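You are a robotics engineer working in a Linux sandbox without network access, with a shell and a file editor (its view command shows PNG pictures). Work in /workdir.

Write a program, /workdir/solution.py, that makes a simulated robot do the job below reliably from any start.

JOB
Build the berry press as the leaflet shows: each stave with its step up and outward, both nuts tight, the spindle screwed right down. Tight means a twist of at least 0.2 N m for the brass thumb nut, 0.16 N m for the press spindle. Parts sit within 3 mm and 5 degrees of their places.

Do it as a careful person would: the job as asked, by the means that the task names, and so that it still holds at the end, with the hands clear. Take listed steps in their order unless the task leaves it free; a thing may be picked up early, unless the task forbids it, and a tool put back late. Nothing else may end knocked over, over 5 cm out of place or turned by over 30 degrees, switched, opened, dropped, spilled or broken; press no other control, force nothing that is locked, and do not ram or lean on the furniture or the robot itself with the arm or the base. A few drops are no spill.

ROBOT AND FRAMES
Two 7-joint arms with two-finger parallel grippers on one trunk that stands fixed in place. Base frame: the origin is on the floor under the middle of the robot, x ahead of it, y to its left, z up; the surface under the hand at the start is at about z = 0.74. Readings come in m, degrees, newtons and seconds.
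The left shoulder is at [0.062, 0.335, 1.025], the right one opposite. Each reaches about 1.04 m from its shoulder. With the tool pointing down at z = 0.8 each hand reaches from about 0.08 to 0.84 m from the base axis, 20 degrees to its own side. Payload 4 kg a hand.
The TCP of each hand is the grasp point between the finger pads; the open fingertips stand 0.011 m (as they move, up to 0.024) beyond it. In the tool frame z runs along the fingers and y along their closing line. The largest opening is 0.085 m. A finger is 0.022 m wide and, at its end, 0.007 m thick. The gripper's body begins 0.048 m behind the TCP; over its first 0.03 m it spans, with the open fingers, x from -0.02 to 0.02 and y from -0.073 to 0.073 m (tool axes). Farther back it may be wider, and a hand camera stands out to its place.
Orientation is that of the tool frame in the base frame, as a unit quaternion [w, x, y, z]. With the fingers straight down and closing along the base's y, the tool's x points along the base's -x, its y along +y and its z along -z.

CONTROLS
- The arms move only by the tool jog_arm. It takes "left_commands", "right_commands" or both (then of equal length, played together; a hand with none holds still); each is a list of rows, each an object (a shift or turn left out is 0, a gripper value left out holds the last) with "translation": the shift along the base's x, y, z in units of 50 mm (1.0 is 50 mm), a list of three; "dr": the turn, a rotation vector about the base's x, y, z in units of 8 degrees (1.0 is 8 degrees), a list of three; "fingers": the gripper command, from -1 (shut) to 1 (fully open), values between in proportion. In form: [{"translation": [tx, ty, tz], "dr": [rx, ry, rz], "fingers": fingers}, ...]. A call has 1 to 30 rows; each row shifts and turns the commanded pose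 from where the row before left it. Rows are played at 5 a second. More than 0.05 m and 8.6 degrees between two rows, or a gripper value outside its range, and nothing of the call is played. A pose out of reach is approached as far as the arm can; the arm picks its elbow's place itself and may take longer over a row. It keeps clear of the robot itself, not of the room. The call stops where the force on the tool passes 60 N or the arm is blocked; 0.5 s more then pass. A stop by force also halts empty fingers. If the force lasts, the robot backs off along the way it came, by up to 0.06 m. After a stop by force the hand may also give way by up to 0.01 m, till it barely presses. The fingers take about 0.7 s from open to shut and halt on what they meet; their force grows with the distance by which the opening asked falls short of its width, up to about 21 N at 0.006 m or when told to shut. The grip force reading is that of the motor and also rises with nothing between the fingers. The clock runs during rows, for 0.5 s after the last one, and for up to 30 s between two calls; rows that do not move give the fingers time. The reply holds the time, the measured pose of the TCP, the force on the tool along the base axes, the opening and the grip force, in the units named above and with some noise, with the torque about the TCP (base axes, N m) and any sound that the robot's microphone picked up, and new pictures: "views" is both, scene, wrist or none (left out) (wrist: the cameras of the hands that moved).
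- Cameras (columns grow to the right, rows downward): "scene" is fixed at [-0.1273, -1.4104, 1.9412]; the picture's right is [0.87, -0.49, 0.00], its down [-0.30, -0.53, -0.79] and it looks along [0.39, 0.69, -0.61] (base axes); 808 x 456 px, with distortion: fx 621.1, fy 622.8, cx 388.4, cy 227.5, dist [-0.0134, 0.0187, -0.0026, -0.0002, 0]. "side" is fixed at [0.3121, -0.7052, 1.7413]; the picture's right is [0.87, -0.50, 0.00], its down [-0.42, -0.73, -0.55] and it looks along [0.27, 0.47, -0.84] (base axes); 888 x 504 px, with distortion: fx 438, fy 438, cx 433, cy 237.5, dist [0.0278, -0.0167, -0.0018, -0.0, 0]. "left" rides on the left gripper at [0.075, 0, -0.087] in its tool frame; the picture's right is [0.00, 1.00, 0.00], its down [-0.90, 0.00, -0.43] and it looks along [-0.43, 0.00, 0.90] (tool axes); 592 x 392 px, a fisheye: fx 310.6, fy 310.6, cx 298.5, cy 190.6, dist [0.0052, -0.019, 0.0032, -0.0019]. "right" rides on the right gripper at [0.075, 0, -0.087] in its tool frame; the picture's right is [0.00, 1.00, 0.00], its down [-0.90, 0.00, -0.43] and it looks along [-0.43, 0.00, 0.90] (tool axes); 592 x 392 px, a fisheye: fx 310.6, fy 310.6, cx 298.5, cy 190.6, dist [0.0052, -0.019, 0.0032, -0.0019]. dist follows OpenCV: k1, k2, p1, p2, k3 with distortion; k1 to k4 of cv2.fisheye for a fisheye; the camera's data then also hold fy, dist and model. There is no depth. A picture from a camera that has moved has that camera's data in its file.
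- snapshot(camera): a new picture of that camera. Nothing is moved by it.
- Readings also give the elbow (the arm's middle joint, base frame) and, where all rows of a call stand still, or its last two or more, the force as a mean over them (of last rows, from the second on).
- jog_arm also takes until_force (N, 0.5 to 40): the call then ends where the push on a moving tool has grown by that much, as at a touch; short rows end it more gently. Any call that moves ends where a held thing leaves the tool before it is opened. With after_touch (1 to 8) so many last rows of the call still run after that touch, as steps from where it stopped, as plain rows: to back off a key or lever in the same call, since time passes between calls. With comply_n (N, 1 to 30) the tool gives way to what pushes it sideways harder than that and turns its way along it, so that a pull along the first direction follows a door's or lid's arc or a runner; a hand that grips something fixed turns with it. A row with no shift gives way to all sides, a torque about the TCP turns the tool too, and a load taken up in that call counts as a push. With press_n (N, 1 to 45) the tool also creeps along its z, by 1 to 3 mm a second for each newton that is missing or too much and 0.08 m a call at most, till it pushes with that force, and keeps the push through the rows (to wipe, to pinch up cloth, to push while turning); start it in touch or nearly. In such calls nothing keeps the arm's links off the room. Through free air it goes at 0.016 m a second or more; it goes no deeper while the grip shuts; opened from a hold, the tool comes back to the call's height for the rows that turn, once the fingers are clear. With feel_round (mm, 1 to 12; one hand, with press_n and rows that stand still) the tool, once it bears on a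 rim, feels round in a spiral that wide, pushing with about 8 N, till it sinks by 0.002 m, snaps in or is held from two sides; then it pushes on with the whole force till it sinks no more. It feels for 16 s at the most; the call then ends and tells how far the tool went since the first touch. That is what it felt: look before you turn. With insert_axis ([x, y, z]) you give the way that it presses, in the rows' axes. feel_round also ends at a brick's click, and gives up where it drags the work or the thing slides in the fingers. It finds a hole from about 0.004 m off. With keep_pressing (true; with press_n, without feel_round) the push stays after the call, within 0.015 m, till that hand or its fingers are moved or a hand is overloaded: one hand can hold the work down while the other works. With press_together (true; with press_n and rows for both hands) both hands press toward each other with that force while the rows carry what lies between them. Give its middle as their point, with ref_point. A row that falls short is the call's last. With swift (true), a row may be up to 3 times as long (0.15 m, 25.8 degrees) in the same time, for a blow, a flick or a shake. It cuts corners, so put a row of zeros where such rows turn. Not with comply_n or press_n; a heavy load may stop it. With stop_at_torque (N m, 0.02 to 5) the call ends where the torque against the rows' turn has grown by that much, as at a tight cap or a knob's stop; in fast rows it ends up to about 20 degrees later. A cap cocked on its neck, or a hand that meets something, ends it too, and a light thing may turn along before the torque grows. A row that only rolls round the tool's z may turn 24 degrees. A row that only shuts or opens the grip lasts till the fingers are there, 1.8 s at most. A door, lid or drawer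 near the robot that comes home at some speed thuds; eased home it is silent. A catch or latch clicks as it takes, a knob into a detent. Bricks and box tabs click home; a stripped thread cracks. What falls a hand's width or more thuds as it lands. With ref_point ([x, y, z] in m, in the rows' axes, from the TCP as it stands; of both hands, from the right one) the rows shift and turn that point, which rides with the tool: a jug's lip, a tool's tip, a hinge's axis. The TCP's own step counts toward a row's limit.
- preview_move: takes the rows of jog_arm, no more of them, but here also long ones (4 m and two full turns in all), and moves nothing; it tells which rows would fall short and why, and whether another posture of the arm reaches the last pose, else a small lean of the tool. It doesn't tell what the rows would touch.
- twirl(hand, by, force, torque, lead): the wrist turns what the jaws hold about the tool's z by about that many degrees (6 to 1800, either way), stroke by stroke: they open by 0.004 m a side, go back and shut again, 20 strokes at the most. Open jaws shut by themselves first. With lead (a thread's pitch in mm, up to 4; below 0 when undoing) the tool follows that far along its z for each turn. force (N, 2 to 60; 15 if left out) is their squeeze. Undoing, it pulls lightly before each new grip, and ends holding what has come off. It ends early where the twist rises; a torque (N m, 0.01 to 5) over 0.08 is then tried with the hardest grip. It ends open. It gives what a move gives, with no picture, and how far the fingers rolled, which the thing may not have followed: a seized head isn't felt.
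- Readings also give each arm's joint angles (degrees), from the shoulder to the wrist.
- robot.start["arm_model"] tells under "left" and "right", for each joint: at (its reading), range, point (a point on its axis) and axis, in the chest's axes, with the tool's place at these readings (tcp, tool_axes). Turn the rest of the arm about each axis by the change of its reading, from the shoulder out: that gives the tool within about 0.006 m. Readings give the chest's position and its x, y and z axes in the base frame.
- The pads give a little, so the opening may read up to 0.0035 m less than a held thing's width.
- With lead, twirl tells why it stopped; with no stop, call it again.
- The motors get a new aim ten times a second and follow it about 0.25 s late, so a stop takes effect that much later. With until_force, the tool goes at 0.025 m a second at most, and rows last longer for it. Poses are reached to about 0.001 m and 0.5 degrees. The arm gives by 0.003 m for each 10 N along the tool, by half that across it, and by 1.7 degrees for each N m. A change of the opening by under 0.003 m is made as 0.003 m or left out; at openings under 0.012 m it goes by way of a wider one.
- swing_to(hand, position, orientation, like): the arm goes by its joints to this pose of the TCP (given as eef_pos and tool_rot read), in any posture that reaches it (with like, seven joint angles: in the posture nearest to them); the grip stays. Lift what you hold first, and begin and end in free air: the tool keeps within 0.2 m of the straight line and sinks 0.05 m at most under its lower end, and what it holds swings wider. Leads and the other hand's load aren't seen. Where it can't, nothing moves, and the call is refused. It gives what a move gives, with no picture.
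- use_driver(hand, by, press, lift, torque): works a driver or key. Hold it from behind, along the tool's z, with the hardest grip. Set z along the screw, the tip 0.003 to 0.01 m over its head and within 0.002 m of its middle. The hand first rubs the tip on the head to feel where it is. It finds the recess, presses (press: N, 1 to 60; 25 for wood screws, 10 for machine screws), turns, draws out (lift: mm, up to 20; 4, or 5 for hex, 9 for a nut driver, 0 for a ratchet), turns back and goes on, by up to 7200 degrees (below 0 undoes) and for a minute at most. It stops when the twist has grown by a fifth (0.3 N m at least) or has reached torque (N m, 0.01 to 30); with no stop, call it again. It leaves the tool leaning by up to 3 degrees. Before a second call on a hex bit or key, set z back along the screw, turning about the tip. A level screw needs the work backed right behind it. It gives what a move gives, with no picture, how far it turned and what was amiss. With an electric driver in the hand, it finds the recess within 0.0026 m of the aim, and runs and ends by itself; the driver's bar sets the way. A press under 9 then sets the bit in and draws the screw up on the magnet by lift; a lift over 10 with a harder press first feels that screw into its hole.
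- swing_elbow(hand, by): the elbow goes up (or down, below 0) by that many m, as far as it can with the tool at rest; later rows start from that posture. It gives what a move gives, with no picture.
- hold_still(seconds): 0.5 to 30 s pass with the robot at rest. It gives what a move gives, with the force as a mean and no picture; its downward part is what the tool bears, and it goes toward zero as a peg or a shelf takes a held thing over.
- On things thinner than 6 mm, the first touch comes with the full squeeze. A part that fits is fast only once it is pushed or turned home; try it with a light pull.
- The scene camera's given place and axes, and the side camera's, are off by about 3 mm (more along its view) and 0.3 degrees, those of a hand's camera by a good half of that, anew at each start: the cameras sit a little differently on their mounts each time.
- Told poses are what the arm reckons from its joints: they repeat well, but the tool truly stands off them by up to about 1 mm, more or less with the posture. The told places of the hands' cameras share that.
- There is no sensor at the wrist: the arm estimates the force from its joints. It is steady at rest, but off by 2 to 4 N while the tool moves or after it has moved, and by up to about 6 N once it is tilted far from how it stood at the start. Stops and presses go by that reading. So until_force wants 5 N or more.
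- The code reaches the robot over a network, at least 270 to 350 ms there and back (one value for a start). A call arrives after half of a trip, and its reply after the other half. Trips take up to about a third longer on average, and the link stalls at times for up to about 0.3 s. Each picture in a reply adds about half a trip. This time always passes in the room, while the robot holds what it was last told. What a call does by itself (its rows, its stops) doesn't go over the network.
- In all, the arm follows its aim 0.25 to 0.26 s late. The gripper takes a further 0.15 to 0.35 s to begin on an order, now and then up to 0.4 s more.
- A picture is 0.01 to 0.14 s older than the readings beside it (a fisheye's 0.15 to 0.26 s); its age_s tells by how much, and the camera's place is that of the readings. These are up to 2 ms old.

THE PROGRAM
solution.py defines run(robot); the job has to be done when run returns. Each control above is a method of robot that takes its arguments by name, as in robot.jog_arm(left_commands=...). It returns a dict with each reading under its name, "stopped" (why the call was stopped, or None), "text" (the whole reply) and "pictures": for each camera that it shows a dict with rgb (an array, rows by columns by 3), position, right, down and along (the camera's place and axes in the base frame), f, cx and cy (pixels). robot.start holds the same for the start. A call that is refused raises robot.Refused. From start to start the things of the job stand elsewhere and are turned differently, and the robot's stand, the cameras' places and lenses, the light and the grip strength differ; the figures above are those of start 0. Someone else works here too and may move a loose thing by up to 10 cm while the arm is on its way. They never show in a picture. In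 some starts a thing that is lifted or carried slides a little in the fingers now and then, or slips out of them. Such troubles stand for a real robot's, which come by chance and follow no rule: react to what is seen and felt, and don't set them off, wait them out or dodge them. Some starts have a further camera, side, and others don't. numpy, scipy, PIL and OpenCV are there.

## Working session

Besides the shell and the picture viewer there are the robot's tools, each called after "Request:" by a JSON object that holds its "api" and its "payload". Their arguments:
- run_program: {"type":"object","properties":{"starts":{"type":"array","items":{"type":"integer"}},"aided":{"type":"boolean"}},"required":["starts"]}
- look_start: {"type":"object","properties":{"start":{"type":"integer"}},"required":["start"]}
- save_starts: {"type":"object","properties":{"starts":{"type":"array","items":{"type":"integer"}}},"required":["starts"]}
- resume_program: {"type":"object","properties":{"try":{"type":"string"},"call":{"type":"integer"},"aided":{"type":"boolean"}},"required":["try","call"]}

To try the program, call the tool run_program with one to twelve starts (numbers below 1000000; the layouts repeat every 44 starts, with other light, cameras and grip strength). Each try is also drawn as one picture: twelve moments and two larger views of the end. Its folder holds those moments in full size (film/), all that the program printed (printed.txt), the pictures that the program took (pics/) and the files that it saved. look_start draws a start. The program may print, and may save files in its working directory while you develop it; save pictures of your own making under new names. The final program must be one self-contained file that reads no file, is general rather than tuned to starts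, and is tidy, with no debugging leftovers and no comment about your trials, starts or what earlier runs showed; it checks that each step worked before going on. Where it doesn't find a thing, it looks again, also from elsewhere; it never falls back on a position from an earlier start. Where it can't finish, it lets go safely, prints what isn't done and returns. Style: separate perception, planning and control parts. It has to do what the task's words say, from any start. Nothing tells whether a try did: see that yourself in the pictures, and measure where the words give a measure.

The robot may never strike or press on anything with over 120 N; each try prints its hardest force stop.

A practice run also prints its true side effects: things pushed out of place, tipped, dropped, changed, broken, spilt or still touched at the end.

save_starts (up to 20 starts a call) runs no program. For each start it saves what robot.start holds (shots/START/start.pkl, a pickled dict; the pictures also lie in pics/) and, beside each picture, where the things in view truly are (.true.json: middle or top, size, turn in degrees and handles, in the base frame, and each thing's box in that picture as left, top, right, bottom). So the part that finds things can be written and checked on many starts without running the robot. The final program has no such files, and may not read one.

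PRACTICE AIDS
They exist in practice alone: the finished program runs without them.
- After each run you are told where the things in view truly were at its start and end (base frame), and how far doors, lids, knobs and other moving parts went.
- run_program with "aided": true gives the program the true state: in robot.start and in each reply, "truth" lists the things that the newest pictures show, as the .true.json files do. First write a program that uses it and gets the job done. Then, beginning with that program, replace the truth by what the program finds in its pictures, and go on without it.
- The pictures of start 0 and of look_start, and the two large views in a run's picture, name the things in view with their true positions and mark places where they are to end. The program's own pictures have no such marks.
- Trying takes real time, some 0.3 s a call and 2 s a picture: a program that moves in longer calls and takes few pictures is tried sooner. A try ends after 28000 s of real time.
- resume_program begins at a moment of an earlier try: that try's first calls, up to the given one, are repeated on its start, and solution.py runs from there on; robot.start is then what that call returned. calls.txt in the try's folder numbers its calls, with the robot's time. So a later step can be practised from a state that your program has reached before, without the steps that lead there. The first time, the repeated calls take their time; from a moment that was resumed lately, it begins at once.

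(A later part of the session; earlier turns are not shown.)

```bash
cd /workdir; ls; wc -l src/*.py
```

```text
build.py
dev
mont.py
pics
runs
shots
solution.py
src
start0
v
  270 src/a_geometry.py
  103 src/b_shapes.py
  275 src/c_vision.py
  223 src/d_scene.py
  370 src/e_planning.py
  154 src/f_control.py
  110 src/g_skills.py
   41 src/h_job.py
 1546 total
```

```bash
cd /workdir; cat src/a_geometry.py src/b_shapes.py
```

```text
"""Builds the berry press shown on the leaflet.

The file has five parts: geometry (frames, solids, the parts' shapes), perception,
planning, control, and the job's steps. Lengths are in m, angles in degrees, and
poses are 4 x 4 matrices in the base frame.
"""
import copy
import functools
import itertools
import math

import cv2
import numpy as np
from scipy.optimize import least_squares
from scipy.spatial import cKDTree
from scipy.spatial.transform import Rotation

# =====================================================================================
# Geometry
# =====================================================================================

UP = np.array([0.0, 0.0, 1.0])


class Trouble(Exception):
    """A step did not work out."""


def frame(position=(0, 0, 0), yaw=0.0):
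    c, s = math.cos(math.radians(yaw)), math.sin(math.radians(yaw))
    x, y, z = position
    return np.array([[c, -s, 0, x], [s, c, 0, y], [0, 0, 1, z], [0, 0, 0, 1.0]])


def turned(rotation_vector):
    pose = np.eye(4)
    pose[:3, :3] = cv2.Rodrigues(np.radians(np.array(rotation_vector, float)))[0]
    return pose


def shifted(pose, by):
    return frame(by) @ pose


def raised(pose, by):
    return shifted(pose, (0, 0, by))


def inverse(pose):
    back = np.eye(4)
    back[:3, :3] = pose[:3, :3].T
    back[:3, 3] = -pose[:3, :3].T @ pose[:3, 3]
    return back


def apply(pose, points):
    return np.asarray(points, float) @ pose[:3, :3].T + pose[:3, 3]


def backed(pose, by):
    """The tool drawn back along its own axis."""
    return pose @ frame((0, 0, -by))


def place_of(pose):
    return pose[:3, 3].copy()


def yaw_of(pose):
    return math.degrees(math.atan2(pose[1, 0], pose[0, 0]))


def tilt_of(pose):
    return math.degrees(math.acos(np.clip(pose[2, 2], -1, 1)))


def rotation_between(start, end):
    return Rotation.from_matrix(end[:3, :3] @ start[:3, :3].T).as_rotvec(degrees=True)


def gap(a, b):
    """Level distance between two poses."""
    return math.hypot(a[0, 3] - b[0, 3], a[1, 3] - b[1, 3])


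def wrap(angle, period=360.0):
    return (angle + period / 2) % period - period / 2


def heading(yaw):
    return np.array([math.cos(math.radians(yaw)), math.sin(math.radians(yaw)), 0.0])


def bearing(vector):
    return math.degrees(math.atan2(vector[1], vector[0]))


def unit(vectors):
    return vectors / np.maximum(np.linalg.norm(vectors, axis=-1, keepdims=True), 1e-12)


def ring(radius, z, count, first=0.0):
    angles = np.radians(first) + np.arange(count) * 2 * np.pi / count
    return np.stack([radius * np.cos(angles), radius * np.sin(angles), np.full(count, z)], axis=1)


def steps(low, high, spacing):
    return np.linspace(low, high, max(2, int(math.ceil((high - low) / spacing)) + 1))


def ramp(values, low, high):
    return np.clip((values - low) / (high - low), 0, 1)


def inset(corners, points):
    """How far inside a convex polygon the points lie, seen from above."""
    middle, depths = corners.mean(axis=0), []
    for a, b in zip(corners, np.roll(corners, 1, axis=0)):
        normal = unit(np.array([a[1] - b[1], b[0] - a[0]]))
        depths.append((points[..., :2] - a) @ normal * np.sign((middle - a) @ normal))
    return np.min(depths, axis=0)


def blend(start, end, share):
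    """A pose on the way between two upright ones."""
    return frame(place_of(start) + share * (place_of(end) - place_of(start)),
                 yaw_of(start) + share * wrap(yaw_of(end) - yaw_of(start)))


def _slab(origin, direction, half):
    direction = np.where(np.abs(direction) < 1e-12, 1e-12, direction)
    a, b = (-half - origin) / direction, (half - origin) / direction
    return np.minimum(a, b), np.maximum(a, b)


def _barrel(origin, direction, radius):
    a = np.maximum(direction[:, 0] ** 2 + direction[:, 1] ** 2, 1e-18)
    b = direction[:, :2] @ origin[:2]
    root = np.sqrt(np.maximum(b * b - a * (origin[:2] @ origin[:2] - radius ** 2), 0))
    return (-b - root) / a, (-b + root) / a


class Box:
    """A cuboid between bounds along the axes of `pose`, which is given in its part's frame."""

    def __init__(self, xs, ys, zs, paint=None, pose=np.eye(4)):
        bounds = np.array([xs, ys, zs], float)
        self.half = np.abs(bounds[:, 1] - bounds[:, 0]) / 2
        self.pose = pose @ frame(bounds.mean(axis=1))
        self.paint = paint

    def distance(self, points):
        over = np.abs(points) - self.half
        return np.linalg.norm(np.maximum(over, 0), axis=-1) + np.minimum(over.max(axis=-1), 0)

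    def entry(self, origin, directions):
        """Multiples of `directions` at which rays enter; inf where they miss."""
        near, far = _slab(origin, directions, self.half)
        near, far = near.max(axis=1), far.min(axis=1)
        return np.where((near < far) & (far > 0), near, np.inf)

    @functools.lru_cache(maxsize=2000)
    def surface(self, spacing):
        axes = [steps(-h, h, spacing) for h in self.half]
        points = np.stack(np.meshgrid(*axes), axis=-1).reshape(-1, 3)
        return points[(np.abs(points) >= self.half - 1e-9).any(axis=1)]

    def outline(self, eye, spacing):
        """Points on the silhouette, its direction there, and the way into the solid."""
        rows = []
        axes = np.eye(3)
        for face, side in itertools.permutations(range(3), 2):
            along = 3 - face - side
            for sign in (-1, 1):
                if abs(eye[face]) <= self.half[face] or sign * eye[side] > self.half[side]:
                    continue
                corner = axes[face] * self.half[face] * np.sign(eye[face]) + axes[side] * self.half[side] * sign
                reach = self.half[along] - min(0.0015, 0.4 * self.half[along])
                rows += [(corner + axes[along] * t, axes[along], -sign * axes[side])
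                         for t in steps(-reach, reach, spacing)]
        return np.array(rows).reshape(-1, 3, 3)


class Tube:
    """A cylinder along the z of `pose`, hollow if it has a bore (a radius)."""

    def __init__(self, radius, zs, paint=None, bore=0.0, pose=np.eye(4)):
        self.radius, self.bore, self.paint = radius, bore, paint
        self.half = np.array([radius, radius, abs(zs[1] - zs[0]) / 2])
        self.pose = pose @ frame((0, 0, (zs[0] + zs[1]) / 2))

    def distance(self, points):
        r = np.hypot(points[..., 0], points[..., 1])
        across = np.maximum(r - self.radius, self.bore - r) if self.bore else r - self.radius
        over = np.abs(points[..., 2]) - self.half[2]
        return np.hypot(np.maximum(across, 0), np.maximum(over, 0)) + np.minimum(np.maximum(across, over), 0)

    def entry(self, origin, directions):
        near, far = _slab(origin[2], directions[:, 2], self.half[2])
        a, b = _barrel(origin, directions, self.radius)
        near, far = np.maximum(near, a), np.minimum(far, b)
        if self.bore:
            a, b = _barrel(origin, directions, self.bore)
            near = np.where((a < near) & (near < b), b, near)
        return np.where((near < far) & (far > 0), near, np.inf)

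    @functools.lru_cache(maxsize=2000)
    def surface(self, spacing):
        radii = steps(self.bore, self.radius, spacing)
        heights = steps(-self.half[2], self.half[2], spacing)
        circles = {(r, z) for r in radii for z in (heights[0], heights[-1])} | {(self.radius, z) for z in heights}
        return np.vstack([ring(r, z, max(1 if r == 0 else 6, int(2 * np.pi * r / spacing)))
                          for r, z in sorted(circles)])

    def outline(self, eye, spacing):
        rows = []
        level = math.hypot(eye[0], eye[1])
        for z in (-self.half[2], self.half[2]):
            cap_seen = eye[2] * np.sign(z) > self.half[2]
            for radius, sense in ((self.radius, 1), (self.bore, -1)):
                if radius == 0 or (sense < 0 and not cap_seen):
                    continue
                for out in ring(1.0, 0.0, max(16, int(2 * np.pi * radius / spacing))):
                    wall_seen = sense * (out @ eye - radius) > 0
                    point, tangent = radius * out + z * UP, np.array([-out[1], out[0], 0.0])
                    if cap_seen and (not wall_seen or (sense < 0 and self.bore < 0.01)):
                        rows.append((point, tangent, -sense * out))
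                    elif wall_seen and not cap_seen:
                        rows.append((point, tangent, -np.sign(z) * UP))
        if level > self.radius:
            spread = math.degrees(math.acos(self.radius / level))
            for out in (heading(bearing(eye) + spread), heading(bearing(eye) - spread)):
                rows += [(self.radius * out + z * UP, UP, -out)
                         for z in 0.85 * steps(-self.half[2], self.half[2], spacing)]
        return np.array(rows).reshape(-1, 3, 3)


class Thing:
    """Solids at a pose."""

    def __init__(self, kind, pose, solids=None):
        self.kind, self.pose = kind, pose
        self.solids = SHAPES[kind] if solids is None else solids

    def at(self, pose):
        return Thing(self.kind, pose, self.solids)

    def distance(self, points):
        return np.min([s.distance(apply(inverse(self.pose @ s.pose), points)) for s in self.solids], axis=0)

    def entries(self, eye, directions):
        """One row for each solid: where the rays from `eye` enter it."""
        rows = []
        for solid in self.solids:
            back = inverse(self.pose @ solid.pose)
            rows.append(solid.entry(apply(back, eye), directions @ back[:3, :3].T))
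        return np.array(rows)

    def surface(self, spacing=0.008):
        return np.vstack([apply(self.pose @ s.pose, s.surface(spacing)) for s in self.solids])


def joined(main, *more):
    """Several things as one, at the pose of the first."""
    solids = list(main.solids)
    for thing in more:
        for solid in map(copy.copy, thing.solids):
            solid.pose = inverse(main.pose) @ thing.pose @ solid.pose
            solids.append(solid)
    return Thing(main.kind, main.pose, solids)


# Each part's origin lies in the middle of its underside. The x axis points to the base's two
# close pins, along the pan's spout, to the side of a stave that has the step, and along the beam.
TABLE_Z = 0.74
BASE_TOP, PIN_HEIGHT = 0.028, 0.012
ROD_Y, ROD_TOP = 0.1, 0.192
PAN_RADIUS, PAN_WALL, PAN_HEIGHT, PAN_PLATE = 0.066, 0.004, 0.03, 0.022
SLOT_RADIUS, SLOT_FLOOR = 0.044, 0.004
STAVE_STEP, STAVE_LENGTH, TAB_MIDDLE = 0.075, 0.095, -0.0025
HOOP_RADIUS, HOOP_WALL, HOOP_HEIGHT = 0.0505, 0.004, 0.016
STAMP_HEIGHT = 0.097
POST_HEIGHT = 0.124
BEAM_HEIGHT = 0.022
NUT_HEIGHT = 0.0143
BLOCK_HEIGHT = 0.036
SHAFT_LENGTH, BAR_Z, BAR_LENGTH, SPINDLE_LENGTH = 0.06, 0.0695, 0.055, 0.079

PINS = [(0.0706, -0.0135), (0.0706, 0.0135), (-0.051, -0.051), (-0.051, 0.051)]
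PAN_HOLES = np.vstack([ring(r, PAN_PLATE, n, 90) for r, n in ((0.0084, 6), (0.0175, 12), (0.0266, 18))])
PAN_SLOTS = [frame(yaw=36 * k) @ frame((SLOT_RADIUS, 0, SLOT_FLOOR)) for k in range(10)]
RACK_SLOTS = [frame((x, y, 0.005)) for x in (0.026, -0.026) for y in (-0.084, -0.042, 0, 0.042, 0.084)]
ALONG_X = turned((0, 90, 0))
ALONG_Y = turned((-90, 0, 0))

SHAPES = {
    "base": [Box((-0.08, 0.08), (-0.125, 0.125), (0.004, BASE_TOP - 0.0035), "wood")]
    + [Tube(0.004, (BASE_TOP, ROD_TOP - 0.001), "steel", pose=frame((0, y, 0))) for y in (-ROD_Y, ROD_Y)]
    + [Tube(0.004, (BASE_TOP, BASE_TOP + PIN_HEIGHT), pose=frame((x, y, 0))) for x, y in PINS],
    "pan": [Tube(PAN_RADIUS, (0, PAN_HEIGHT), "enamel", bore=PAN_RADIUS - PAN_WALL),
            Tube(0.053, (0, PAN_PLATE)),
            Tube(0.0055, (PAN_RADIUS, 0.098), "white", pose=frame((0, 0, 0.012)) @ ALONG_X)],
    "stave": [Box((-0.006, 0.006), (-0.01, 0.01), (0, STAVE_STEP), "pale"),
              Box((-0.006, 0.001), (-0.01, 0.01), (STAVE_STEP, STAVE_LENGTH - 0.003), "pale"),
              Box((-0.006, -0.002), (-0.01, 0.01), (STAVE_LENGTH - 0.003, STAVE_LENGTH), "pale")],
    "hoop": [Tube(HOOP_RADIUS, (0, HOOP_HEIGHT), "green", bore=HOOP_RADIUS - HOOP_WALL)],
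    "stamp": [Tube(0.036, (0, 0.012), "wood"), Tube(0.014, (0.012, STAMP_HEIGHT), "wood")],
    "post": [Tube(0.015, (0, POST_HEIGHT), "wood", bore=0.005)],
    "beam": [Box((-0.12, 0.12), (-0.017, 0.017), (0, BEAM_HEIGHT), "green")],
    "nut": [Tube(0.013, (0, NUT_HEIGHT), "brass", bore=0.004)],
    "spindle": [Tube(0.006, (0, SHAFT_LENGTH), "steel"), Tube(0.0095, (SHAFT_LENGTH, SPINDLE_LENGTH), "steel"),
                Tube(0.0068, (-BAR_LENGTH / 2, BAR_LENGTH / 2), "black", pose=frame((0, 0, BAR_Z)) @ ALONG_Y)],
    "rack": [Box((-0.047, 0.047), (-0.106, 0.106), (0, 0.022), "dark")],
    "block": [Box((-0.0315, 0.0315), (-0.0315, 0.0315), (0, BLOCK_HEIGHT), "dark")],
    "leaflet": [Box((0, 0.3), (-0.21, 0.21), (-0.003, 0), "white", pose=turned((0, -60.5, 0))),
                Box((0.15, 0.152), (-0.21, 0.21), (0, 0.26)), Box((0, 0.18), (-0.21, 0.21), (0, 0.002))],
}

# How each kind can rest on something level, with its middle over the origin; the usual way comes first.
REST_POSES = {kind: [np.eye(4)] for kind in SHAPES}
REST_POSES["stave"] = [frame((0, 0, height)) @ ALONG_X @ frame((0, 0, -STAVE_LENGTH / 2), roll)
                       for roll, height in ((180, 0.006), (0, 0.006), (90, 0.01), (-90, 0.01))] + [np.eye(4)]
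REST_POSES["post"].append(frame((-POST_HEIGHT / 2, 0, 0.015)) @ ALONG_X)
REST_POSES["stamp"].append(frame((-0.04, 0, 0.0377)) @ turned((0, 104.5, 0)))
REST_POSES["spindle"] = [frame((-0.04, 0, 0.006)) @ turned((0, 86.7, 0))]

MAX_OPENING = 0.085


def filled_rack(pose):
    return joined(Thing("rack", pose), *(Thing("stave", pose @ slot) for slot in RACK_SLOTS))


def turns_of(pose, kind):
    """The poses in which a part looks and works just as at `pose`."""
    yaws = {"pan": (0,), "stave": (0,), "beam": (0, 180)}.get(kind, range(0, 360, 30))
    return [pose @ frame(yaw=yaw) for yaw in yaws]


def fingertip(opening):
    """How far the fingertips stand beyond the TCP; they swing forward as they shut."""
    return math.sqrt(0.0575 ** 2 - (opening / 2 - 0.0057) ** 2) - 0.033


def gripper(pose, opening):
    return Thing("gripper", pose, gripper_solids(round(opening, 3)))


@functools.lru_cache(maxsize=None)
def gripper_solids(opening):
    """The hand in its tool frame; the first nine solids are those that its camera sees."""
    def link(start, end, half_width):
        dy, dz = end[0] - start[0], end[1] - start[1]
        place = frame((0, *start)) @ turned((-math.degrees(math.atan2(dy, dz)), 0, 0))
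        return Box((-half_width, half_width), (-0.006, 0.006), (-0.005, math.hypot(dy, dz) + 0.005), pose=place)

    tip, pad = fingertip(opening), opening / 2
    crank = 0.8 * (1 - opening / MAX_OPENING)
    knuckle = (0.0306 + 0.0315 * math.cos(crank) + 0.0041 * math.sin(crank),
               -0.0835 + 0.0315 * math.sin(crank) - 0.0041 * math.cos(crank))
    solids = []
    for s in (-1, 1):
        solids += [Box((-0.011, 0.011), (s * pad, s * (pad + 0.0075)), (tip - 0.04, tip)),
                   link((s * 0.0132, -0.0775), (s * (pad + 0.0075), tip - 0.0445), 0.0195),
                   link((s * (pad + 0.0075), tip - 0.0445), (s * (pad + 0.0255), tip - 0.051), 0.0135),
                   link((s * knuckle[0], knuckle[1]), (s * (pad + 0.0255), tip - 0.051), 0.0145)]
    solids += [Box((-0.02, 0.02), (-0.04, 0.04), (-0.1, -0.066)),
               Tube(0.0385, (-0.145, -0.095)),
               Box((-0.058, -0.03), (-0.018, 0.018), (-0.118, -0.08)),
               Box((0.062, 0.098), (-0.016, 0.016), (-0.115, -0.081)),
               Box((0.03, 0.077), (-0.046, 0.046), (-0.162, -0.14)),
               Tube(0.047, (-0.35, -0.145))]
    return solids
```

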